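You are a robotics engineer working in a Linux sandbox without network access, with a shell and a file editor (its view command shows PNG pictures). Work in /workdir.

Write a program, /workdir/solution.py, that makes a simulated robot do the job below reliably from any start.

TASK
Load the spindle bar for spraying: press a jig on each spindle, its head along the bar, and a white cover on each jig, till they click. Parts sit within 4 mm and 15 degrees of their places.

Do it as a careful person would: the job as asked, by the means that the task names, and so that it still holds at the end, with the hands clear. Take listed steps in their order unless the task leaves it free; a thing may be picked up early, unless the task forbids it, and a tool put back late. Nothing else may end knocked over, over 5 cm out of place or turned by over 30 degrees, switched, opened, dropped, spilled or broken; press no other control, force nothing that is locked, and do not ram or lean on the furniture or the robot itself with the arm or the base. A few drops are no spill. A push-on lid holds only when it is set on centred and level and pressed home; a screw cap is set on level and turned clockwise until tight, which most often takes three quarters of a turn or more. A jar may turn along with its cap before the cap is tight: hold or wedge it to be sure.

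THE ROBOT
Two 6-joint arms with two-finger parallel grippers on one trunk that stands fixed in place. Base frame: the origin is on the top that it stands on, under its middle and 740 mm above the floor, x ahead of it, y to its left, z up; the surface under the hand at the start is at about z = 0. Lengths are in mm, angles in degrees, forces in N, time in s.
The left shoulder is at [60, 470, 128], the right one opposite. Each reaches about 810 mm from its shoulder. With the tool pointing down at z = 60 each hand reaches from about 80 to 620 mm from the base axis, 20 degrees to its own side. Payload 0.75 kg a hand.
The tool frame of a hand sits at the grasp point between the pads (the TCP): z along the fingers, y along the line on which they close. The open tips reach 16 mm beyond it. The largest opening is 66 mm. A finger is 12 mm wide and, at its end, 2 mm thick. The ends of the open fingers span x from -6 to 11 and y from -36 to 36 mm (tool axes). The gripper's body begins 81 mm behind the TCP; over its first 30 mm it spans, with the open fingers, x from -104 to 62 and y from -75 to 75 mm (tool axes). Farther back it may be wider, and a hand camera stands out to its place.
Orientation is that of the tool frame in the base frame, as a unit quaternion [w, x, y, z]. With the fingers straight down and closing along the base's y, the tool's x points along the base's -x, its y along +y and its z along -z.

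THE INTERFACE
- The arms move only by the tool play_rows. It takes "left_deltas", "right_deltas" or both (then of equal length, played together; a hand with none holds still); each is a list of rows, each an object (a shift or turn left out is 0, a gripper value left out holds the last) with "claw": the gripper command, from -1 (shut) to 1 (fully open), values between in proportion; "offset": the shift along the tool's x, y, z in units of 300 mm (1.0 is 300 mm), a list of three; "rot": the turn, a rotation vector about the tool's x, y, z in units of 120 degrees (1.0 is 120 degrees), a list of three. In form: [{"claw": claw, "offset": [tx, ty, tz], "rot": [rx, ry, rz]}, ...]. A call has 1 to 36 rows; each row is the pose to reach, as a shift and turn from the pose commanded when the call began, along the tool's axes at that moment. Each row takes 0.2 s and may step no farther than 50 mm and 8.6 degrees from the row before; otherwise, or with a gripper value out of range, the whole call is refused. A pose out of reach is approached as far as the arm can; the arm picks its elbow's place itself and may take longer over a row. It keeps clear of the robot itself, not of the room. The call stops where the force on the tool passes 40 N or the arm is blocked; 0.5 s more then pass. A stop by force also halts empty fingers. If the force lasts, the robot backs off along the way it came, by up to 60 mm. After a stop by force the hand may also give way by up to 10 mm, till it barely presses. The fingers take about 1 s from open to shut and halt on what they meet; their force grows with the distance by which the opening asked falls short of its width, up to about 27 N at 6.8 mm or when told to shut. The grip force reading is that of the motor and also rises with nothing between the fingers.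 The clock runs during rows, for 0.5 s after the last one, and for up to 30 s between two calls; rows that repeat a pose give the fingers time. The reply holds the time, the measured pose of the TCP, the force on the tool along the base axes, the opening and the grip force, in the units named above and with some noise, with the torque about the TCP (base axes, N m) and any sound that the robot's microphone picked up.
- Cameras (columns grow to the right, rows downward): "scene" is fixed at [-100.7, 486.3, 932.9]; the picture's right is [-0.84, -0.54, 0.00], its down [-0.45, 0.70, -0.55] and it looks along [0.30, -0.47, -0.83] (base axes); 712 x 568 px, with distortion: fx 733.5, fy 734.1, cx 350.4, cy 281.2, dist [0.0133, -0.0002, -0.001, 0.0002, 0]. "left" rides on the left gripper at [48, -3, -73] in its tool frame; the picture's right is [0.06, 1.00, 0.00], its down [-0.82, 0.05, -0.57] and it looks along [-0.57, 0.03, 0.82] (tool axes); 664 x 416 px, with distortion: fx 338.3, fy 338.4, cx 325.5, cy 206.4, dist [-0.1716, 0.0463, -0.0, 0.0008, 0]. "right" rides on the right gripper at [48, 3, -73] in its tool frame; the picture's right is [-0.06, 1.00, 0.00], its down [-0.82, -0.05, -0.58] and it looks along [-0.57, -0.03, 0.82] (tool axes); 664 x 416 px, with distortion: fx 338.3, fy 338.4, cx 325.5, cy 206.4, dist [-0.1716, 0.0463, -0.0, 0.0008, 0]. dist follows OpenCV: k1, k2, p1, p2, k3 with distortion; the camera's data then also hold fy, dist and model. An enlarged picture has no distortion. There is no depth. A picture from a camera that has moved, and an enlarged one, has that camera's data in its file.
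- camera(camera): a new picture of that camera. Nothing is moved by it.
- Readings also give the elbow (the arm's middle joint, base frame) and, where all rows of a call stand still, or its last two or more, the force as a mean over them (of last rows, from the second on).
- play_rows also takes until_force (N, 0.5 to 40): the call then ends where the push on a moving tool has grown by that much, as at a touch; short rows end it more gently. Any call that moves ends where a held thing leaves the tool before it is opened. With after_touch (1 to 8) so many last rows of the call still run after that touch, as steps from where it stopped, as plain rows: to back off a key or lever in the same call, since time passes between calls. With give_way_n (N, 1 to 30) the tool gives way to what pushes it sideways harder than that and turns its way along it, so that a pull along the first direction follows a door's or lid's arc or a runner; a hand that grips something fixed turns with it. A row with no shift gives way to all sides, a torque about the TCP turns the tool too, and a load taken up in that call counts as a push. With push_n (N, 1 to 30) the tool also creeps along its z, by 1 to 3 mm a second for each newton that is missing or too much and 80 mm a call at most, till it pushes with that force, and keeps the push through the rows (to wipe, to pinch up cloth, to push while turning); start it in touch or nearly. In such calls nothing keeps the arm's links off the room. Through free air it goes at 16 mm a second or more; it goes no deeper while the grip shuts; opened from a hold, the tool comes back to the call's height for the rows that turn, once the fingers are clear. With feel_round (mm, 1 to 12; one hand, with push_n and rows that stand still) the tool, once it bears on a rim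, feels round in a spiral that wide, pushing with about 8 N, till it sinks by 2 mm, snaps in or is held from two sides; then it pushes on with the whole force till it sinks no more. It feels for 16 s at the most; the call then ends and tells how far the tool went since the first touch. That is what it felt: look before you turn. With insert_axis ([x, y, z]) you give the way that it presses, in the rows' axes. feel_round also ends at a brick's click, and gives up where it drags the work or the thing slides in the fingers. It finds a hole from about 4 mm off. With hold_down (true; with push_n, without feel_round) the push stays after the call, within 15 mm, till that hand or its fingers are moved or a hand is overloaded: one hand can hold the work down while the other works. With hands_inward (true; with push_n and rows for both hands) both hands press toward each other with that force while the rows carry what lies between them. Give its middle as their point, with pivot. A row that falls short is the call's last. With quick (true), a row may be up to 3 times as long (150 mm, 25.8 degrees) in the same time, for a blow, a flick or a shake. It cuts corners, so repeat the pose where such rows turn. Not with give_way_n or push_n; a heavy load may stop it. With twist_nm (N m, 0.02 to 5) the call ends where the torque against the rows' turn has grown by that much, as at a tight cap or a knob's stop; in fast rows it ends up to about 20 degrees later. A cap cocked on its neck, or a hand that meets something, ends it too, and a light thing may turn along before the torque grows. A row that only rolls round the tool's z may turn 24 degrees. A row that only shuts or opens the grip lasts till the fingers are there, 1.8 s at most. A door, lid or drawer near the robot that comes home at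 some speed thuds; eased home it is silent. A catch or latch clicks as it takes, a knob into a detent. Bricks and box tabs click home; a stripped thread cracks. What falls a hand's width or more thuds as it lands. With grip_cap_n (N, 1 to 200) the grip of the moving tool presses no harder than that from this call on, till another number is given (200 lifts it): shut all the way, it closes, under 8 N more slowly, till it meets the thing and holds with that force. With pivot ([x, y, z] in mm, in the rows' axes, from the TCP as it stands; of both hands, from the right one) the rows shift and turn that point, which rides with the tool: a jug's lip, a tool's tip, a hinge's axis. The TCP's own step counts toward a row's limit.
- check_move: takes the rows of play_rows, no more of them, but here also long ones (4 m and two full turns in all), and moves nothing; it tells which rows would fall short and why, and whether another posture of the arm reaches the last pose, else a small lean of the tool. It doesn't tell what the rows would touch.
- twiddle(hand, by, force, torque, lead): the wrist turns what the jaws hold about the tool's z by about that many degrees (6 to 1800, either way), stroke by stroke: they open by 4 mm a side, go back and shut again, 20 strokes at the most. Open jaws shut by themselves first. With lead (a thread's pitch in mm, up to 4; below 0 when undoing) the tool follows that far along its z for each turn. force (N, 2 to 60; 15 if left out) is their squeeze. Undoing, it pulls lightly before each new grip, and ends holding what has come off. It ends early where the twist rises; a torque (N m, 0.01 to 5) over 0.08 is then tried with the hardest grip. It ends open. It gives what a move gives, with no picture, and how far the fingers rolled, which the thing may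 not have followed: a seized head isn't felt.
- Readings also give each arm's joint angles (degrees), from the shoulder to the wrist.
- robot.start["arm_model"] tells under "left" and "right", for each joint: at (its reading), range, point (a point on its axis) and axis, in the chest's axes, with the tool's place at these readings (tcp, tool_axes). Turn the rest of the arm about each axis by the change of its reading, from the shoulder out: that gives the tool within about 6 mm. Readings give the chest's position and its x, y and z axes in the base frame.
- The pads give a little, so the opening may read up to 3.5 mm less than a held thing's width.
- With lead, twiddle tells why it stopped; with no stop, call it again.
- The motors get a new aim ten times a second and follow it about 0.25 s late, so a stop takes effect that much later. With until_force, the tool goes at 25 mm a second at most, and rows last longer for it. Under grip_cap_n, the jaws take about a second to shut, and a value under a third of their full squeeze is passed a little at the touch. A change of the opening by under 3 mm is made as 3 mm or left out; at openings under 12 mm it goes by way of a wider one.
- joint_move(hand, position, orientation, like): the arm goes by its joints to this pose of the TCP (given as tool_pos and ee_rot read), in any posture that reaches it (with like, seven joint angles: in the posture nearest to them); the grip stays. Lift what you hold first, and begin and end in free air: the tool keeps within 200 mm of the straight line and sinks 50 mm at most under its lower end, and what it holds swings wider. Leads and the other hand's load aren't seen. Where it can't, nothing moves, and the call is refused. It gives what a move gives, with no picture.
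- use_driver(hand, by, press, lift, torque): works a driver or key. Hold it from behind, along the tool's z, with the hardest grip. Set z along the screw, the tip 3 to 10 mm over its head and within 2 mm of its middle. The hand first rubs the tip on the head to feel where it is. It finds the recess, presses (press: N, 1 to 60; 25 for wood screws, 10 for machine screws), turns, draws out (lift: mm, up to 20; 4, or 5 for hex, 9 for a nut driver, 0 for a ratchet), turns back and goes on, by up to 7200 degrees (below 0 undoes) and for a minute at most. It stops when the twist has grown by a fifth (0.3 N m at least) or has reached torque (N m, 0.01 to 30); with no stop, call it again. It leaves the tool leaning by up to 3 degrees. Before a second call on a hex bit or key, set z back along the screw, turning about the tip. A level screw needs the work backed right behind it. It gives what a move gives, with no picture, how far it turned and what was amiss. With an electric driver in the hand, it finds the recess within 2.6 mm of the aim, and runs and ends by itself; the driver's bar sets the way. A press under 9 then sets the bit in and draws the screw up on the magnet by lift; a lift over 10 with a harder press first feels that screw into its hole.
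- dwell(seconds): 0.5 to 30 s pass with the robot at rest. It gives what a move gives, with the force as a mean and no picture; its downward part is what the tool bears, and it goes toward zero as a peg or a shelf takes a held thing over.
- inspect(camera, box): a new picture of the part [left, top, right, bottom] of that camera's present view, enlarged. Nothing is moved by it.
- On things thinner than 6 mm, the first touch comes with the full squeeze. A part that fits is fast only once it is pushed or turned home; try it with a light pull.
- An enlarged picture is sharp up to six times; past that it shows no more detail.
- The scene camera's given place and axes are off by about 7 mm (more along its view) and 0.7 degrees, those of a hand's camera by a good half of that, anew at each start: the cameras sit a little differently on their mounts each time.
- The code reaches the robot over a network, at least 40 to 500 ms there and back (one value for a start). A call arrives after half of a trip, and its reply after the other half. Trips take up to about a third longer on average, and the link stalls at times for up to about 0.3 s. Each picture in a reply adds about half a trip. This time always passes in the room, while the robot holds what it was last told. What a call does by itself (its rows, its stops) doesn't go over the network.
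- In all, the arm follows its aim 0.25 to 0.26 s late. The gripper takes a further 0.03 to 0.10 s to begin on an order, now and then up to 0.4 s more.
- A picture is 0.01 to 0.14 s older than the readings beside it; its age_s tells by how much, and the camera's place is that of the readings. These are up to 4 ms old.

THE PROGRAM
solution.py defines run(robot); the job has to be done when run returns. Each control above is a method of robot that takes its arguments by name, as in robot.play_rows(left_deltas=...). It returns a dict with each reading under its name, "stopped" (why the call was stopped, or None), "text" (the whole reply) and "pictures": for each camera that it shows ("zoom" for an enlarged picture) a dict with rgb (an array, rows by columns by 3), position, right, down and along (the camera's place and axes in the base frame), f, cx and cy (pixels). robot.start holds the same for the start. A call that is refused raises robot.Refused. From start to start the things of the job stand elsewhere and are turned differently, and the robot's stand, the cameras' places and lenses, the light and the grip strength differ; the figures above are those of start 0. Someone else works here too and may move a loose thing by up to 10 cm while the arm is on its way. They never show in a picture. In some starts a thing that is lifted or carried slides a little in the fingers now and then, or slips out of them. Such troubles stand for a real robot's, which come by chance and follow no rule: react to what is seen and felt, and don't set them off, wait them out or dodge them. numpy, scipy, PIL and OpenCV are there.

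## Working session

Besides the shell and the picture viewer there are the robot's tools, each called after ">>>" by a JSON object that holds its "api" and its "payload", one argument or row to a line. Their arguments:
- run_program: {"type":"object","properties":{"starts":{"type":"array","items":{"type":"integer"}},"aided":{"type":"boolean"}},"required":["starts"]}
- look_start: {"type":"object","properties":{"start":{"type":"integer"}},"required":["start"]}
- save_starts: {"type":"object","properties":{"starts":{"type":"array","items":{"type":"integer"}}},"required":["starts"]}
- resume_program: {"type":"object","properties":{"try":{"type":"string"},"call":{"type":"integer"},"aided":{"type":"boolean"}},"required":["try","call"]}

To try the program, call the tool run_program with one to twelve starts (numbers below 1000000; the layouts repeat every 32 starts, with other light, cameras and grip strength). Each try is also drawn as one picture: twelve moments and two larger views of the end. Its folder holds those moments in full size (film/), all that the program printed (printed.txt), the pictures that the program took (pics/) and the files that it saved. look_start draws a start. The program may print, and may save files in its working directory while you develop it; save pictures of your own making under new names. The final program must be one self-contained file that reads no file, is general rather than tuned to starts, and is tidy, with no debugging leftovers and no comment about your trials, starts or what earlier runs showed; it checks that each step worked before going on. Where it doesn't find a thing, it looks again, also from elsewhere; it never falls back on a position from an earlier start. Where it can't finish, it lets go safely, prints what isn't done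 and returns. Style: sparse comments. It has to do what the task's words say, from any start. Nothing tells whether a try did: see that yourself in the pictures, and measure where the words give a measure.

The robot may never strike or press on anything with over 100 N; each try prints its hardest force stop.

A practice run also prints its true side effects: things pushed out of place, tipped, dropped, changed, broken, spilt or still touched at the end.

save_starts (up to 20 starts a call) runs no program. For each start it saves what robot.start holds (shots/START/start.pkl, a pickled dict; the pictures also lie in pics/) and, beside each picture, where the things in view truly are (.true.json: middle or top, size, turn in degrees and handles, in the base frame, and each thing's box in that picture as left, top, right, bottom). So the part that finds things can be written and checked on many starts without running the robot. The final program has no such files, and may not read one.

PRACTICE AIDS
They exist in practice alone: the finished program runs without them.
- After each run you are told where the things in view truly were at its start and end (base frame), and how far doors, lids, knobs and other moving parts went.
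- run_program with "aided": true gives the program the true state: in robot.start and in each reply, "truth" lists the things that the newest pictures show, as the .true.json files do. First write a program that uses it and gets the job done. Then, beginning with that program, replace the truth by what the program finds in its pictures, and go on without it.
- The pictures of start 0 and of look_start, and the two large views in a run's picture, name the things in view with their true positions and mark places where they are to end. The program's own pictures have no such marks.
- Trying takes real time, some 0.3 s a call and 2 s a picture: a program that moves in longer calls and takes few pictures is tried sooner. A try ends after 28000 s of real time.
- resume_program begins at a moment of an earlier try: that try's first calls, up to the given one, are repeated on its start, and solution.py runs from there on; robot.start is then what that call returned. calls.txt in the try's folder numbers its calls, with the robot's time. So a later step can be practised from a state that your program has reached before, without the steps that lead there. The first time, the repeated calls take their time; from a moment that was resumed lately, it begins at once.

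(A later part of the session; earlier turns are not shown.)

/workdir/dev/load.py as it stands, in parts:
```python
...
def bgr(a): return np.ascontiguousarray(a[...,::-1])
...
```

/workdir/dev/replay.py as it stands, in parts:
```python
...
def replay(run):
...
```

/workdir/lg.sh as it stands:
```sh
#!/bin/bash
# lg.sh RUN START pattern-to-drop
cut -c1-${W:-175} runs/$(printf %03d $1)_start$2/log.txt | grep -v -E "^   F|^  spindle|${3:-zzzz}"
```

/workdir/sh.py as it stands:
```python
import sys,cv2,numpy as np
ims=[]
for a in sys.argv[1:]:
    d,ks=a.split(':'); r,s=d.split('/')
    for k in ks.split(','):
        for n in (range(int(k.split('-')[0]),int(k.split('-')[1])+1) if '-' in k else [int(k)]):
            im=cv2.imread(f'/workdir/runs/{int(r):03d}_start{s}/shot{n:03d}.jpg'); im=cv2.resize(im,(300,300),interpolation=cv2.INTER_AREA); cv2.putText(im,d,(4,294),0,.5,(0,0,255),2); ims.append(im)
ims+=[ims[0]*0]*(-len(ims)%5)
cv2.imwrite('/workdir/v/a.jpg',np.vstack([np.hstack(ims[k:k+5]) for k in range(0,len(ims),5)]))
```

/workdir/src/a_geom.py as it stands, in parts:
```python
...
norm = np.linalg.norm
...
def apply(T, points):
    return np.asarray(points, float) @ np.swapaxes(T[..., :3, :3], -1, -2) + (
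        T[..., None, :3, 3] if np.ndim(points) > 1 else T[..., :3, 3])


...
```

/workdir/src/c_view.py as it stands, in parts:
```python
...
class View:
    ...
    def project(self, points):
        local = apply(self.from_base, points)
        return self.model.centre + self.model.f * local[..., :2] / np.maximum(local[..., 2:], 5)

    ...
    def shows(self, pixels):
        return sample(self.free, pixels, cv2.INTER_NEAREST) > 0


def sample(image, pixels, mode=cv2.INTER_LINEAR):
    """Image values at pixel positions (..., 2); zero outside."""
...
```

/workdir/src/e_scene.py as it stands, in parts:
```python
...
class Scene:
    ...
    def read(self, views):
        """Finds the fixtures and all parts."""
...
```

```bash
cd /workdir && W=200 ./lg.sh 19 14 '^   above|^   in |^   down|^   pushed|^ target|in hand|^ seat|heard: snap' | head -150
```

```text
SURVEY 26 j[323, 275, 9]0.63 j[80, 119, 9]0.63 j[231, 359, 10]0.62 j[257, 452, 10]0.61 j[266, 7, 9]0.61 j[247, 60, 55]0.58 c[398, -322, 12]0.89 c[170, -11, 12]0.84 c[162, 88, 12]0.83 c[98, -97, 12]0.8
MOVE left jig [257.1 451.7  10.5] 5 2.7 tip[ 0  6 22] a[ 0.   0.8 -0.6] x[-0.  -0.6 -0.8] 24.0 60.0
 examine 2 [14.2 -0.2 -2.9  4.9 -6.  -5. ] [ 0.8  0.  -0.2 -0.1 -0.5 -0.2] 0.09
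[0][1]TROUBLE Lost a jig isn't where it was
SURVEY 25 j[323, 275, 9]0.68 j[285, 387, 10]0.65 j[231, 359, 10]0.63 j[81, 119, 9]0.61 j[247, 60, 55]0.58 j[266, 6, 9]0.51 c[398, -322, 12]0.90 c[80, -215, 12]0.83 c[162, 88, 12]0.82 c[97, -97, 12]0.8
MOVE left jig [284.6 387.3  10.5] 5 3.0 tip[ 0  6 22] a[ 0.   0.8 -0.6] x[-0.  -0.6 -0.8] 24.0 208.2
 examine 2 [ 0.  -0.7  0.1  0.  -0.1 -0.2] [ 0.  -1.3  0.6 -2.  -0.2 -0.6] 0.77
[2][3] grasp [ 0.2  0.1 -0.4  0.3 -0.1 -0.1] [ 4.  -2.3 -1.9] opening 10.7 12 [ 0.2  0.1 -0.4  0.3 -0.3 -0.2] [ 2.7 -1.9 -0.3]
[6] target [ 0.5  0.5 -0.1] 0.91
SKIP PUSH
[7]PRESS left jig 5 tip[  0   0 100] a[ 0.  0. -1.] x[ 0. -1. -0.]
[8]MOVE right jig [247.4  60.5  55.2] 0 3.3 tip[-15   0  80] a[ 0.3  0.  -1. ] x[1.  0.  0.3] 32.0 256.0
 examine 2 [ 0.2 -0.1 -0.1  0.1 -0.3 -0. ] [-0.1 -0.2  0.3 -0.1  0.2 -0.2] 0.77
[9][10] grasp [ 0.5 -0.1 -0.6  0.1 -0.  -0.3] [ 0.3  6.1 -1.3] opening 18.7 20 [ 0.7  0.1 -1.   0.1  0.1 -0.3] [ 1.2  6.6 -0.6]
  leave [0. 0. 1.] 4.0
[13] target [ 0. -0.  0.] 0.0
[14]MOVE left jig [ 80.6 119.5   9. ] (array([145. , 243.3]), array([0. , 1. , 0.1])) 9.3 tip[ 0 -5 26] a[ 0. -1.  0.] x[ 0.  0. -1.] 24.0 342.0
 examine 2 [ 0.5  0.9  0.8  0.2 -0.6 -0.1] [ 0.1  0.4  0.1  0.4 -0.  -0.3] 0.71
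[15][16] grasp [ 0.5 -0.4 -0.5  0.1  0.  -0. ] [ 0.6 -1.2  2.4] opening 10.7 12 [ 1.1 -0.7  0.7  0.1  0.  -0. ] [ 1.1 -0.1  4. ]
[18] down [-0.3  0.1 -0.8 -0.2 -0.1 -0.1] [-1.2  2.5 14.8] 2.0 1.5
MOVE right jig [120.  200.1   9. ] 1 2.8 tip[ 0 -2 31] a[ 0.  -0.8 -0.6] x[ 0.   0.6 -0.8] 24.0 408.9
TROUBLE NoWay no free way
  leave [0.5 0.5 0.6] 6.7
MOVE right jig [120.  200.1   9. ] 1 7.5 tip[ 0 -1 18] a[ 0.  -0.7 -0.7] x[ 0.  -0.7  0.7] 24.0 460.2
TROUBLE NoWay no free way
MOVE right jig [120.  200.1   9. ] 1 10.6 tip[ 0 -1 11] a[ 0.  -0.7 -0.7] x[ 0.   0.7 -0.7] 24.0 465.9
TROUBLE NoWay no free way
  leave [0. 0. 1.] 1.2
SURVEY 26 j50.61 j00.64 j[323, 275, 9]0.66 j[266, 7, 9]0.64 j[121, 200, 9]0.60 j[231, 359, 9]0.58 c[170, -10, 12]0.88 c[331, 34, 12]0.86 c[162, 88, 12]0.85 c[97, -97, 12]0.83 c[398, -322, 12]0.81 c[80
MOVE right cover [170.1 -10.5  12.1] (array([ 280., -320.]), array([0. , 0.4, 0.9])) 7.3 tip[ 0 -1 -1] a[ 0.  -0.9 -0.3] x[-1. -0. -0.] 44.5 584.4
 examine 2 [ 0.2 -0.1 -0.   0.  -0.  -0. ] [ 0.4 -0.5 -0.1 -0.1  0.1 -0.4] 0.83
[19][20] grasp [-0.4 -0.1 -0.2  0.1 -0.1 -0.1] [ 3.2  6.4 -1.7] opening 33.5 32.5 [ 0.2  0.8 -1.2  0.1 -0.2 -0. ] [3.7 7.3 0.4]
[22] down [-0.4  0.7  0.4  0.1  0.   0.1] [-0.7  0.4  0.9] 2.8 -0.8
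MOVE left jig [322.8 275.2   9. ] (array([95. , 83.3]), array([0. , 1. , 0.1])) 10.5 tip[ 0 -1 27] a[ 0.  -0.7  0.7] x[ 0.  -0.7 -0.7] 24.0 531.7
 examine 2 [ 0.3  0.4 -0.   0.2 -0.5 -0.1] [ 0.   0.   0.   0.   0.2 -0.1] 0.72
[23][24] grasp [-0.1 -0.5  0.6  0.1 -0.1  0. ] [ 1.2  0.5 -2.9] opening 10.6 12 [-0.   0.1  0.4 -0.  -0.  -0. ] [ 3.6 -0.2  0.5]
[26] down [-0.9  0.5 -0.4 -0.1 -0.2 -0.3] [0.  5.3 7.3] 3.3 1.6
MOVE right jig [120.   40.1   9. ] 1 2.9 tip[ 0 -2 25] a[ 0.  -0.9 -0.5] x[ 0.   0.5 -0.9] 24.0 670.8
 examine 2 [ 0.9 -1.   1.4 -0.1 -1.7 -0. ] [-0.  -1.2 -0.3 -1.4  0.2  0.4] 0.85
[27][28] grasp [-0.6  0.3 -0.1  0.  -0.1  0.5] [-1.1 -4.2  0.5] opening 10.6 12 [0.5 0.1 0.1 0.  0.  0.4] [-0.2 -3.4  0.9]
[31] target [ 0. -0.  0.] 0.0
[32]MOVE left cover [331.   34.3  12.1] (array([323.1,  48.2]), array([ 0.,  1., -0.])) 26.0 tip[ 0 12 -1] a[-0. -1.  0.] x[0.1 0.  1. ] 12.0 735.9
 examine 2 [-0.6  1.  -0.3 -0.4 -0.2 -0.1] [-0.2 -0.5 -0.  -0.5 -0.1  0.9] 0.92
[33][34]  drag [-0.1  0.4  5.8] [-2.5  5.2 14.7]
  drag [ 1.2 -3.2  6.8] [ 4.2 -6.4  0.5]
  drag [ 0.1 -0.5  0.5] [ 0.3 -0.4 -3.1]
MOVE left cover [323.   48.1  12.1] (array([320., 360.]), array([0. , 0.4, 0.9])) 22.1 tip[12 -1 -1] a[ 0.  -0.9 -0.3] x[ 1.  0. -0.] 44.5 829.2
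 examine 2 [-11.7   2.4   0.6 -89.5   1.4   0.1] [ 0.2  1.1 -2.6 -4.7 -1.  -1.2] 0.49
[35][36]TROUBLE Lost a cover isn't where it was
SURVEY 26 j50.63 j00.63 j10.64 j[266, 7, 9]0.64 j[121, 200, 9]0.63 j[231, 359, 10]0.62 c[329, 38, 12]0.83 c[162, 88, 12]0.83 c[398, -322, 12]0.82 c[98, -97, 12]0.82 c[80, -216, 12]0.80 c[280, -319, 16
MOVE left jig [230.7 359.3  10.3] 2 4.7 tip[ 0 -2 25] a[ 0.  -0.9 -0.5] x[ 0.  -0.5  0.9] 24.0 900.3
 examine 2 [ 0.3  1.8  0.4  0.3  0.  -0.5] [-0.1 -0.3 -0.1  0.1 -0.1  0.4] 0.82
[37][38] grasp [ 0.   0.1 -0.  -0.1  0.1  0. ] [ 0.4 -0.8  1.8] opening 10.6 12 [ 0.5 -0.5  0.4  0.   0.2 -0.1] [0.7 0.4 3.7]
[41] target [-0.3  0.6  0. ] 0.49
[42]MOVE left cover [328.8  38.2  12.1] (array([320., 360.]), array([ 0. , -0.4,  0.9])) 26.1 tip[-12   0   0] a[ 0.3  0.9 -0.3] x[ 1.  -0.2  0.1] 44.5 1034.3
 examine 2 [ 0.1 -0.9 -0.3  0.   0.1  0. ] [-0.2 -0.3 -0.1 -0.2  0.3  0.5] 0.95
[43][44] grasp [-0.3  0.2  0.4  0.1  0.1 -0.1] [ 4.  -4.7 -0.8] opening 33.4 32.5 [-0.2  0.6  0.2 -0.1  0.2  0. ] [ 1.8 -2.  -0.8]
  leave [0.4 0.  0.9] 16.5
[46] down [-0.8 -0.3 -0.3 -0.  -0.2 -0.2] [2.3 0.2 2.2] 3.1 0.3
MOVE left jig [120.9 200.1   9. ] 4 7.6 tip[ 0 -3 50] a[ 0.  -1.  -0.2] x[ 0.   0.2 -1. ] 22.5 1092.9
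 examine 2 [ 0.1  0.6  1.   0.1 -0.1  0. ] [ 0.1  1.1 -1.1 -0.4  0.  -0.3] 0.87
[47][48] grasp [ 0.4  0.5  0.3 -0.1  0.3 -0.3] [-0.1  0.1  0.5] opening 10.0 10.5 [ 0.5  0.1  0.4 -0.   0.2 -0.3] [-0.3 -0.4  3.1]
[51] target [-0. -0.  0.] 0.0
[52]MOVE left jig [266.2   6.5   9. ] (array([135. , -83.3]), array([0. , 1. , 0.1])) 19.1 tip[ 0 -3 50] a[ 0.  -1.  -0.2] x[ 0.  -0.2  1. ] 22.5 1146.8
 examine 2 [-0.3  0.4  0.   0.1 -0.2  0. ] [-0.3 -1.1 -0.3 -0.  -0.   0.1] 0.81
[53][54] grasp [-0.2 -0.7  0.1 -0.1 -0.1  0.2] [ 0.6 -0.6  1.9] opening 10.3 10.5 [-0.3 -0.6  0.8  0.  -0.1  0.2] [-0.2  1.4  3.8]
[56] down [-0.5  0.5 -0.6 -0.  -0.1 -0.2] [ 0.8 -0.8  1.3] 5.5 1.3
MOVE left jig [160.  -40.1   9. ] 3 1.1 tip[ 0 -2 25] a[ 0.  -0.9 -0.5] x[ 0.   0.5 -0.9] 24.0 1183.6
 examine 2 [-0.5 -0.   0.6 -0.6 -0.1 -0.2] [ 0.2 -0.6  0.2 -0.5  0.1 -0.1] 0.77
[57][58] grasp [-0.   0.1  0.8 -0.1  0.1  0.2] [-1.3  5.7  0.1] opening 10.7 12 [-0.4 -0.1  0.9  0.  -0.2  0.2] [-1.3  4.4  0.9]
[61] target [-0. -0.  0.] 0.0
[62]MOVE left cover [320.  360.   15.7] 5 0.6 tip[ 0  0 -7] a[ 0.  0. -1.] x[1. 0. 0.] 36.2 1235.2
 examine 2 [-0.1  1.1  0.4  0.4 -0.1  0.6] [ 0.1 -0.2  1.6 -0.  -1.9  0. ] 0.91
[63][64] grasp [ 2.7  0.5  0.4 -0.3  0.6  0.1] [ 3.  -1.5 -2.5] opening 23.6 24.2 [ 2.1 -0.  -0.7  0.1  0.1  0. ] [ 2.7 -0.7 -0.4]
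[67]   above [-0.7 -0.1 32.7  0.2  0.  -0.2] F [-3.1  3.1 -2.5]
SKIP PUSH
[68]PRESS left cover 5 tip[ 0  0 15] a[ 0.  0. -1.] x[ 0. -1. -0.]
[69]MOVE right cover [ 280.5 -319.3   15.7] 0 0.6 tip[ 0  0 -7] a[ 0.  0. -1.] x[1. 0. 0.] 36.2 953.8
 examine 2 [ 0.2  0.  -0.9  0.5 -0.1  0.6] [ 0.2 -0.2  1.5 -0.4 -1.5  0. ] 0.92
[70][71] grasp [-0.1  0.2  0.3  0.1  0.1  0. ] [0.2 0.3 0.7] opening 23.4 24.2 [0.  0.  0.9 0.  0.1 0.2] [1.7 1.7 4.3]
[74]   above [-0.2 -0.3 33.1  0.1  0.2 -0.1] F [0.3 0.3 2.1]
[75]MOVE left cover [161.7  87.8  12.1] (array([120.,  80.]), array([ 0. , -0.4,  0.9])) 6.4 tip[ 0  1 -1] a[ 0.   0.9 -0.3] x[ 1. -0.  0.] 44.5 1294.6
 examine 2 [-0.1 -1.7  0.4 -0.   0.3 -0.1] [-0.7  0.7 -0.2  0.8 -0.1 -0.2] 0.94
[76][77] grasp [-0.5  0.3 -0.7  0.2 -0.   0.1] [-0.6 -1.   2.7] opening 33.5 32.5 [-0.5  1.1 -0.3 -0.1  0.   0. ] [ 0.1 -0.8  6.5]
[79] down [-0.5 -0.5 -0.6  0.  -0.  -0.2] [-1.6  3.8  5.7] 3.5 0.7
MOVE left cover [120.   80.   15.7] 4 0.6 tip[ 0  0 -7] a[ 0.  0. -1.] x[1. 0. 0.] 36.2 1389.4
 examine 2 [-0.1  1.2  0.7  0.7 -0.  -0. ] [-0.3 -0.4  1.6 -0.6 -1.7  0.1] 0.93
[80][81] grasp [-0.4 -0.1 -0.1  0.1 -0.  -0.1] [ 0.5 -4.1 -2.2] opening 23.4 24.2 [-0.5 -0.3 -0.1  0.4 -0.1 -0.1] [ 0.9 -5.7  0.2]
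[84]   above [-0.6  0.4 32.4  0.2 -0.  -0. ] F [ 5.4 -5.3  0.7]
[85]MOVE right cover [ 397.6 -322.    12.1] (array([ 360., -360.]), array([ 0. , -0.4,  0.9])) 6.4 tip[ 0  1 -1] a[ 0.   0.9 -0.3] x[ 1. -0.  0.] 44.5 1348.8
 examine 2 [ 0.1  0.2  0.3 -0.   0.  -0.1] [-0.3  0.5 -0.1  0.2  0.1 -0. ] 0.94
[86][87] grasp [ 0.6 -0.4  1.5 -0.   0.2  0.3] [-0.6 -0.2  2. ] opening 32.0 32.5 [ 0.5 -0.6  1.4 -0.   0.2  0.3] [-0.6  0.4  4.7]
[89] down [ 0.2  0.4  0.8  0.1 -0.1 -0. ] [-2.9  0.6  1.5] 0.5 -0.8
MOVE right cover [ 360.  -360.    15.7] 1 0.6 tip[ 0  0 -7] a[ 0.  0. -1.] x[-1.  0. -0.] 36.2 1480.8
 examine 2 [-1.5 13.3 -9.3  0.1  0.  -0.3] [-0.3 -0.  -0.  -0.  -0.1  0.1] 0.16
[90][91]TROUBLE Lost a cover isn't where it was
SURVEY 26 j50.62 j00.72 j10.61 j30.61 j40.66 j20.66 c50.62 c40.66 c00.72 c[80, -216, 12]0.86 c[341, -326, 12]0.86 c[98, -97, 12]0.83
MOVE right cover [  79.9 -216.    12.1] (array([ 120., -200.]), array([0. , 0.4, 0.9])) 6.3 tip[ 0 -1 -1] a[ 0.  -0.9 -0.3] x[-1. -0. -0.] 44.5 1609.9
 examine 2 [-0.2 -0.2 -0.5  0.1 -0.4  0.1] [ 0.   0.2  0.1  0.8  0.  -0.1] 0.95
[92][93] grasp [-0.1 -0.8 -0.5  0.1 -0.1 -0.1] [ 0.6 -0.4 -2.3] opening 33.7 32.5 [-1.8  0.2 -1.4 -0.  -0.6 -0.5] [0.6 1.1 0.5]
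[95] down [-0.4  0.2  0.2 -0.1  0.3  0.3] [-0.8  1.   1.2] 3.5 -0.3
MOVE right cover [ 120.  -200.    15.7] 1 0.6 tip[ 0  0 -7] a[ 0.  0. -1.] x[-1.  0. -0.] 36.2 1667.9
 examine 2 [ 0.4  0.6 -0.5  0.1  0.1  0.3] [-0.4 -0.   1.4  0.3  1.8  0. ] 0.88
[96][97] grasp [-0.1  0.4 -0.4 -0.3 -0.1  0.1] [-0.4  0.7  1.7] opening 23.4 24.2 [ 0.3  0.1  1.2 -0.3  0.3  0.2] [-0.4 -1.1  3.7]
[100]   above [ 0.3  0.2 33.4 -0.2 -0.2 -0. ] F [5.6 4.8 1.6]
[101]MOVE right cover [ 340.9 -325.7   12.1] (array([ 280., -320.]), array([ 0. , -0.4,  0.9])) 8.1 tip[ 0  1 -1] a[ 0.   0.9 -0.3] x[ 1. -0.  0.] 44.5 1709.0
 examine 2 [ 0.3  0.6 -0.3 -0.  -0.1  0.1] [ 0.2 -0.4  0.1 -0.6  0.1  0. ] 0.95
[102][103] grasp [-0.6  0.2 -0.1  0.  -0.1  0.1] [0.9 0.1 2.3] opening 33.6 32.5 [-0.8  0.4  0.4 -0.  -0.3 -0.1] [0.2 0.2 4.7]
[105] down [-0.1  0.  -0.4 -0.1 -0.1 -0. ] [-1.4 -1.3  1.4] 3.7 0.2
MOVE right cover [ 280.  -320.    15.7] 2 1.3 tip[ 0  0 -7] a[ 0.  0. -1.] x[-1.  0. -0.] 36.2 1746.7
 examine 2 [ 0.6 -0.6 -0.9 -0.5  0.1  0.1] [-0.4  0.2  1.8  0.4  2.  -0. ] 0.87
[106][107] grasp [-0.1  0.1 -0.4 -0.1 -0.1  0.3] [ 0.7 -0.5  2.3] opening 23.5 24.2 [-0.4  0.8  0.  -0.4 -0.1  0.1] [0.4 0.7 6. ]
[110]   above [ 0.3 -0.6 33.3  0.2 -0.  -0.1] F [6.6 9.6 2.5]
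[111]MOVE right cover [ 97.7 -96.8  12.1] (array([120., -40.]), array([ 0. , -0.4,  0.9])) 9.2 tip[0 0 0] a[ 0.3  0.9 -0.3] x[-1.   0.2 -0.1] 44.5 1799.6
 examine 2 [ 0.1  0.3  0.6 -0.1 -0.1 -0.1] [ 0.2  0.1 -0.1 -0.7  0.   0.1] 0.96
[112][113] grasp [ 0.1  0.6 -0.1 -0.2  0.1 -0.1] [-1.4 -3.9  1.9] opening 33.7 32.5 [-1.  -0.7  0.5 -0.1 -0.3 -0.2] [ 0.8 -1.4  0.7]
[115] down [-0.1  0.2  0.5 -0.2 -0.2  0. ] [-1.  -1.7  3.7] 1.9 -0.1
MOVE left cover [120.  -40.   15.7] 3 1.3 tip[ 0  0 -7] a[ 0.  0. -1.] x[1. 0. 0.] 36.2 1557.3
 examine 2 [ 0.2  0.6  0.5  0.5 -0.1  0.3] [-0.  -0.1  1.6  0.9 -2.   0.1] 0.91
[116][117] grasp [ 0.4 -0.6  0.2 -0.1  0.1 -0.2] [ 1.  -1.4  1.6] opening 23.5 24.2 [ 0.7 -0.5  1.6 -0.1  0.2 -0. ] [-0.2  2.9  3.1]
[120]   above [ 0.5  0.4 31.2 -0.  -0.1  0.1] F [-5.2  6.4 -2. ]
[121]  spindle 0 [-0.3 -0.5  4.6 -2.1  0.2 -1. ] 0.46 [ 0.2  0.  -1.2  1.6  0.  -1.8] 0.69
SURVEY 26 j50.68 j00.69 j10.69 j30.66 j40.70 j20.68 c50.68 c40.70 c00.69 c10.69 c20.68 c30.66
```

```bash
cd /workdir && grep -n -A14 "def cover_grasps" old/src_018/g_plan.py; cat dev/plansim.py; grep -n -E "318, 400|320\., 400|53[0-9]|left the tool" runs/019_start5/log.txt | grep -E "MOVE|!!|TROUBLE" | cut -c1-200
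```

```text
44:def cover_grasps():
45-    """Across the walls from the crown or the open side, and slanted from a wall's edge to the crown."""
46-    for x, lean in itertools.product((0, -12, 12), range(-45, 46, 15)):
47-        cost = abs(x) / 8 + abs(lean) / 30
48-        yield from grasp_rows(COVER, (x, 0, 2), spin(1, 180), lean, 9, 24.2, cost, True)
49-        yield from grasp_rows(COVER, (x, 0, 2), spin(1, 180), lean, 4, 24.2, cost + 1, True)
50-        yield from grasp_rows(COVER, (x, 0, 0), np.eye(3), lean, 6, 24.2, cost, False)
51-        for sign, (roll, depth, width, extra) in itertools.product((-1, 1), [(70, 1.5, 32.5, 0), (80, 5, 31, 2), (90, 8, 29, 4), (90, -5.5, 28.5, 7)]):
52-            yield from grasp_rows(COVER, (x, 0, 0), spin(0, sign * roll) @ spin(1, 180), lean, depth, width, cost + extra + abs(lean) / 20, False)
53-
54-
55-JIG.grasps, COVER.grasps = Grasps(jig_grasps()), Grasps(cover_grasps())
56-
57-
58-def tipped(shape, rest, a, b, angle):
exec(open('/workdir/dev/load.py').read())
def cached(s):
    c=pickle.load(open(f'/workdir/cache/{s}.pkl','rb')); scene=Scene(); rob=types.SimpleNamespace(start=startof(s))
    arms=[Arm(rob,x,scene) for x in SIDES]
    scene.bar,scene.rack,scene.tray,scene.leaflet=c['fix']; scene.parts=[Part(JIG if j else COVER,T,sc) for (j,T),sc in zip(c['parts'],c['scores'])]
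    for a in arms: a.model.level=c['level']; a.model.set_errors(c['errors'][a.side])
    for p in scene.parts: p.lay()
    return scene,arms
def gname(T): return f"tip{np.round(apply(T,FINGER_TIP)).astype(int)} a{np.round(T[:3,2],1)} x{np.round(T[:3,0],1)}"
if __name__=='__main__':
  for s in map(int,sys.argv[2:]):
    scene,arms=cached(s); out=[]; T0=time.time()
    for it in range(40):
        if not scene.open_pins(COVER): break
        t=time.time(); m=next_move(scene,arms)
        if m.part is None: out.append('STUCK'+str([('JC'[p.shape is COVER],p.centre.round().astype(int).tolist()) for p in scene.parts if p.pin is None])); break
        k='JC'[m.part.shape is COVER]; pick=crowding(m.part.pose@m.in_part,m.width,scene.cloud(m.part))
        if sys.argv[1]=="v": print(s,k,m.width,m.arm.side[0],m.part.centre.round(),'->',m.pin if m.rest is None else (m.rest[:2,3].round(),m.goal[2,2].round(2)),f'{m.cost:.1f} pick {pick[0]:.1f}',gname(m.in_part),f'{time.time()-t:.1f}s')
        out.append(f"{k}{"sd"[m.width==0] if m.pin is None else m.pin}:{m.cost:.0f}"+(f'({pick[0]:.0f})' if pick[0]>6 else ''))
        m.part.pose=m.goal if m.rest is None else m.rest; m.part.pin=m.pin; m.part.moves+=1; m.part.score=1
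    print(s,len(out),' '.join(out),f'{time.time()-T0:.0f}s',flush=True)
55:MOVE left cover [321.9  27.1  12.1] (array([320., 400.]), array([ 0. , -0.4,  0.9])) 16.9 tip[12  0  0] a[ 0.3  0.9 -0.3] x[-1.   0.2 -0.1] 39.5 316.0
103:[32]MOVE right cover [ 321.5 -178.1   12.1] (array([ 360., -320.]), array([ 0. , -0.4,  0.9])) 15.7 tip[ 0  1 -1] a[ 0.   0.9 -0.3] x[-1.  0. -0.] 39.5 536.1
581:[214]   !! right [] stopped in row 8 (right hand): the held thing left the tool; the commanded pose is now the measured one 4191.8
582:TROUBLE Trouble stopped in row 8 (right hand): the held thing left the tool; the commanded pose is now the measured one
609:[224]MOVE left cover [301.8 539.5  26.7] (array([240., -40.]), array([0., 1., 0.])) 40.4 tip[-11  -3  -1] a[ 0.3 -1.  -0.2] x[1.  0.3 0. ] 43.0 4242.9
619:MOVE left cover [205.2 538.1  19.6] 3 6.2 tip[ 0  0 -2] a[ 0.  0. -1.] x[-1.  0. -0.] 36.2 4449.6
629:MOVE left cover [191.1 537.8  12.1] (array([320., 400.]), array([ 0. , -0.4,  0.9])) 13.7 tip[0 0 0] a[ 0.3  0.9 -0.3] x[ 1.  -0.2  0.1] 44.5 4563.5
```

```bash
cd /workdir && grep -n -E "SURVEY" runs/019_start5/log.txt | sed -E 's/j[0-9]0\.[0-9]+ //g' | cut -c1-230 | tail -14; sed -n 555,600p runs/019_start5/log.txt | grep -v -E "spindle|^   F" | cut -c1-200; python sh.py 19/5:205-211,225-230
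```

```text
235:SURVEY 24 j[354, 304, 9]0.63 j[171, 169, 9]0.61 c[174, -315, 12]0.86 c[330, -162, 12]0.85 c[111, 51, 12]0.83 c[90, -71, 12]0.81 c[33, -210, 12]0.81 c[318, 400, 16]0.73
250:SURVEY 26 j[172, 169, 9]0.61 j[354, 304, 9]0.59 c[173, -315, 12]0.84 c[329, -168, 12]0.83 c[33, -210, 12]0.82 c[90, -71, 12]0.80 c[111, 51, 12]0.79 c[318, 400, 16]0.76
265:SURVEY 26 j[354, 304, 9]0.61 j[171, 169, 9]0.60 c[173, -316, 12]0.88 c[33, -210, 12]0.87 c[90, -71, 12]0.84 c[332, -154, 12]0.83 c[111, 51, 12]0.82 c[318, 399, 16]0.74
280:SURVEY 26 j[354, 304, 9]0.62 j[171, 169, 9]0.59 c[173, -315, 12]0.88 c[33, -210, 12]0.83 c[333, -151, 12]0.81 c[90, -71, 12]0.81 c[112, 51, 12]0.79 c[318, 400, 16]0.76
330:SURVEY 26 j[354, 304, 9]0.63 c[173, -315, 12]0.87 c[333, -145, 12]0.87 c[33, -210, 12]0.86 c[111, 51, 12]0.82 c[89, -71, 12]0.80 c[318, 399, 16]0.72
359:SURVEY 23 j[354, 304, 9]0.63 c[33, -210, 12]0.86 c[173, -315, 12]0.85 c[336, -136, 12]0.82 c[111, 51, 12]0.82 c[90, -71, 12]0.80 c[318, 400, 16]0.78
504:SURVEY 26 c50.65 c[173, -315, 12]0.89 c[338, -119, 12]0.84 c[111, 51, 12]0.83 c[90, -71, 12]0.80 c[150, -155, 16]0.77
514:SURVEY 26 c50.67 c[173, -315, 12]0.84 c[111, 51, 12]0.83 c[338, -119, 12]0.82 c[90, -71, 12]0.79 c[205, 536, 17]0.45
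542:SURVEY 26 c50.67 c40.69 c[173, -315, 12]0.84 c[338, -119, 12]0.84 c[89, -70, 12]0.81 c[337, -119, 32]0.43
566:SURVEY 25 c50.68 c40.63 c[338, -119, 12]0.84 c[213, -318, 12]0.75 c[132, -231, 12]0.74 c[295, 541, 19]0.43
576:SURVEY 25 c50.68 c40.67 c[338, -119, 12]0.84 c[213, -317, 12]0.80 c[133, -231, 12]0.79 c[322, 541, 15]0.43
589:SURVEY 24 c50.65 c40.69 c[338, -119, 12]0.88 c[188, -286, 15]0.81 c[133, -232, 12]0.76 c[302, 539, 27]0.49
618:SURVEY 26 c50.61 c40.66 c00.68 c[137, -155, 12]0.84 c[338, -119, 12]0.82 c[205, 538, 20]0.43
628:SURVEY 25 c50.68 c40.68 c00.67 c[137, -154, 12]0.81 c[338, -119, 12]0.75 c[191, 538, 12]0.43
[206] in hand [ 0.1  0.   0.1  0.8  0.3 -0.4] 0.8 0.8 32.8
[207] down [ 0.6  0.2 -0.4 -0.3  0.  -0.2] [ 3.3  0.6 -3.7] 1.7 8.3
MOVE right cover [ 280.  -320.    15.7] 0 0.7 tip[ 0  0 -7] a[ 0.  0. -1.] x[-1.  0. -0.] 36.2 3919.3
 examine 2 [0. 0. 0. 0. 0. 0.] [0. 0. 0. 0. 0. 0.] 0.0
[208][209]TROUBLE Lost a cover isn't where it was
SURVEY 25 j40.63 j50.68 j30.61 j20.59 j00.69 j10.63 c50.68 c40.63 c[338, -119, 12]0.84 c[213, -318, 12]0.75 c[132, -231, 12]0.74 c[295, 541, 19]0.43
MOVE left cover [295.1 540.7  19.4] 3 5.1 tip[1 0 0] a[ 0.3  0.  -1. ] x[1.  0.  0.3] 36.2 3993.7
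 examine 2 [ 0.   1.1  2.6  4.  -0.   1. ] [-2.2 -0.1  1.2 -1.1  0.4 -0.1] 0.42
[210][211]TROUBLE Lost a cover isn't where it was
SURVEY 25 j40.67 j50.68 j30.61 j20.68 j00.66 j10.67 c50.68 c40.67 c[338, -119, 12]0.84 c[213, -317, 12]0.80 c[133, -231, 12]0.79 c[322, 541, 15]0.43
MOVE right cover [ 213.3 -317.2   12.1] (array([ 320., -360.]), array([ 0. , -0.4,  0.9])) 7.8 tip[ 0  1 -1] a[ 0.   0.9 -0.3] x[ 1. -0.  0.] 44.5 4154.6
 examine 2 [-0.1  0.8  0.4 -0.1  0.4 -0.2] [ 0.3  0.2  0.2 -0.7  0.  -0.3] 0.9
[212][213] grasp [ 0.6  0.6 -0.2 -0.1 -0.2  0.4] [0.3 0.2 1.6] opening 33.6 32.5 [ 0.3  1.5  1.1 -0.3  0.   0.3] [2.4 1.2 4.7]
 in hand [-1.1 -0.1 -0.1 -1.4  0.   0.3] 0.86 0.86 33.6
[214]   !! right [] stopped in row 8 (right hand): the held thing left the tool; the commanded pose is now the measured one 4191.8
TROUBLE Trouble stopped in row 8 (right hand): the held thing left the tool; the commanded pose is now the measured one
SURVEY 24 j40.69 j50.65 j30.67 j20.61 j00.57 j10.64 c50.65 c40.69 c[338, -119, 12]0.88 c[188, -286, 15]0.81 c[133, -232, 12]0.76 c[302, 539, 27]0.49
MOVE right cover [ 132.6 -231.6   12.1] (array([ 120., -240.]), array([ 0. , -0.4,  0.9])) 10.6 tip[-12   0   0] a[ 0.3  0.9 -0.3] x[ 1.  -0.2  0.1] 44.5 4283.8
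 examine 2 [-0.1  1.1  0.4 -0.1  0.6  0.2] [ 0.1  0.4  0.1 -0.4  0.3  1.2] 0.96
[215][216] grasp [ 0.4 -0.3 -0.6 -0.   0.3  0.1] [ 1.2 -0.2  3.5] opening 33.0 32.5 [ 0.2 -0.2  1.2 -0.   0.1  0.2] [ 0.5 -0.5  3. ]
 in hand [-1.2  0.3  1.2 -1.3  0.8  0.3] 0.93 0.93 33.0
[217] in hand [-0.3  0.2 -0.2 -0.5 -0.7 -1.1] 0.86 0.86 33.0
[218] down [ 0.9  0.5  0.4 -0.   0.3 -0.2] [-0.4 -1.   1.8] 1.8 -0.6
MOVE right cover [ 120.  -240.    15.7] 0 1.1 tip[ 0  0 -7] a[ 0.  0. -1.] x[1. 0. 0.] 36.2 4332.6
 examine 2 [ 1.5 -1.5 -1.6  0.   0.  -1.2] [ 0.6 -0.   1.1 -0.1 -1.3 -0. ] 0.89
[219][220] grasp [ 0.2 -0.1 -0.3  0.1 -0.   0.1] [ 0.4  3.6 -0.9] opening 23.5 24.2 [ 0.6  0.  -0.3  0.1  0.1  0.1] [1.1 2.8 0. ]
 in hand [-1.   0.  -0.4 -0.2 -0.3  0. ] 0.83 0.83 23.5
[221] in hand [-0.  -0.   0.2 -0.9  0.2 -0.1] 0.9 0.9 23.5
```

View /workdir/v/a.jpg

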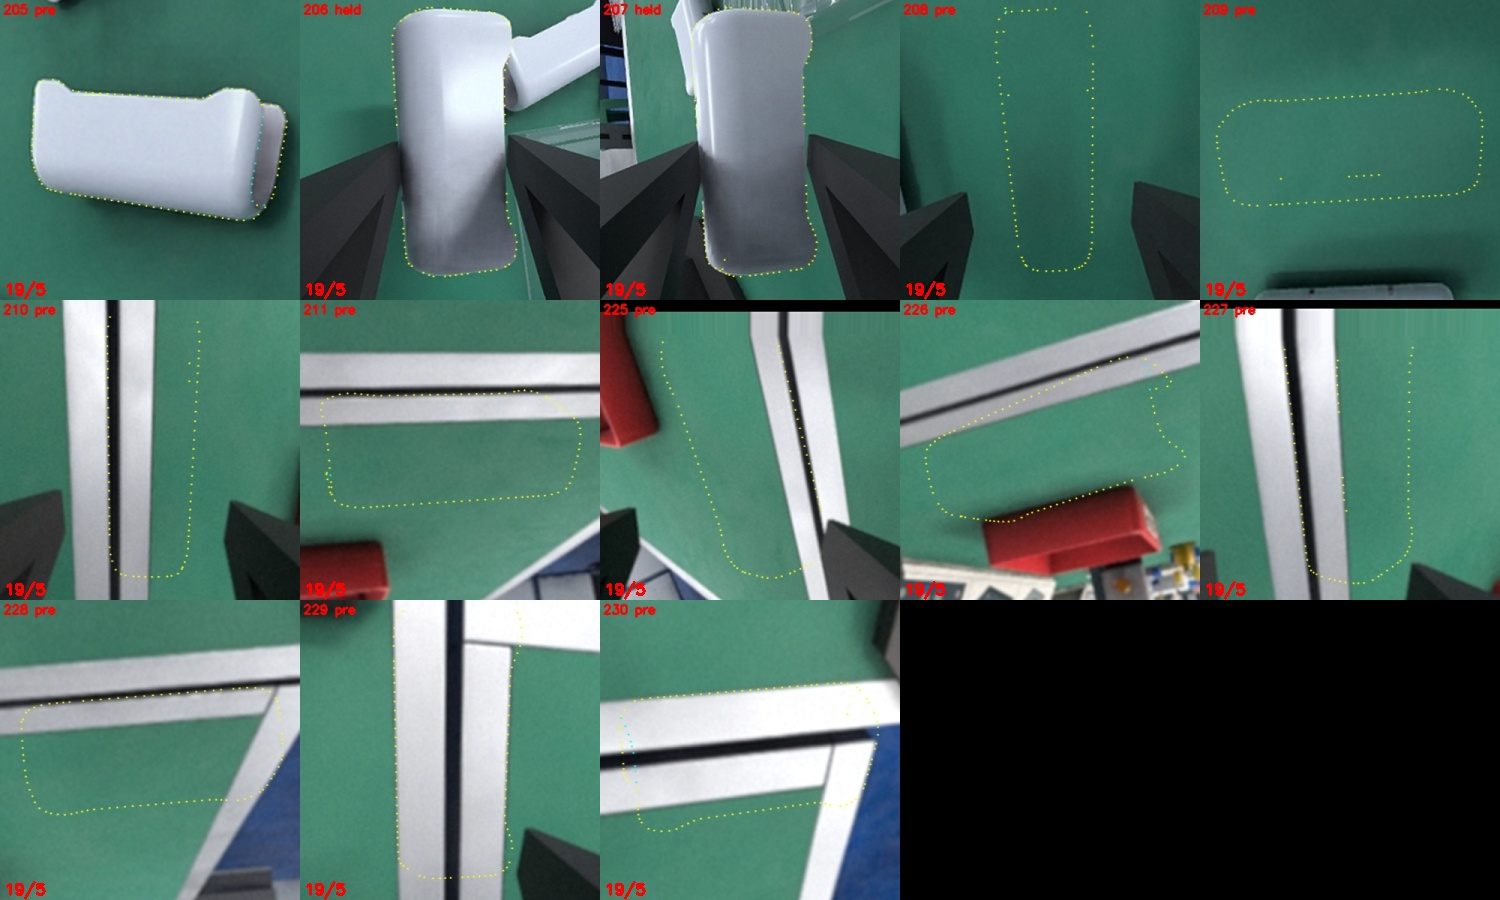

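```bash
cd /workdir && cat > /tmp/r.py <<'E'
exec(open('/workdir/dev/replay.py').read())
def ortho(views,z=8,box=(-40,560,-560,600),k=0.9):
    x0,x1,y0,y1=box; xs,ys=np.meshgrid(np.arange(x1,x0,-1/k),np.arange(y1,y0,-1/k),indexing='ij'); P=np.c_[xs.ravel(),ys.ravel(),np.full(xs.size,z)]
    best=np.zeros(len(P)); im=np.zeros((len(P),3),np.uint8)
    for v in views:
        px=v.project(P); d=P-v.eye; w=v.shows(px)*(apply(v.from_base,P)[:,2]>20)*(-d[:,2]/norm(d,axis=1))**2/norm(d,axis=1); m=w>best
        im[m]=sample(v.rgb,px[m]); best[m]=w[m]
    return bgr(im.reshape(*xs.shape,3))
if __name__=='__main__':
    sc,S,mk=replay(sys.argv[1]); print(len(S),[s[0][0] for s in S])
    cv2.imwrite('/workdir/v/a.jpg',np.vstack([ortho(mk(S[int(k)])) for k in sys.argv[2:]]))
E
cp /tmp/r.py dev/ortho.py; grep -c SURVEY runs/019_start5/log.txt; python dev/ortho.py 019_start5 -8 -7 -2
```

```text
23
23 [8, 185, 398, 483, 599, 698, 777, 863, 944, 1023, 1102, 1188, 1271, 1437, 1558, 1968, 2035, 2164, 2297, 2358, 2437, 2563, 2625]
```

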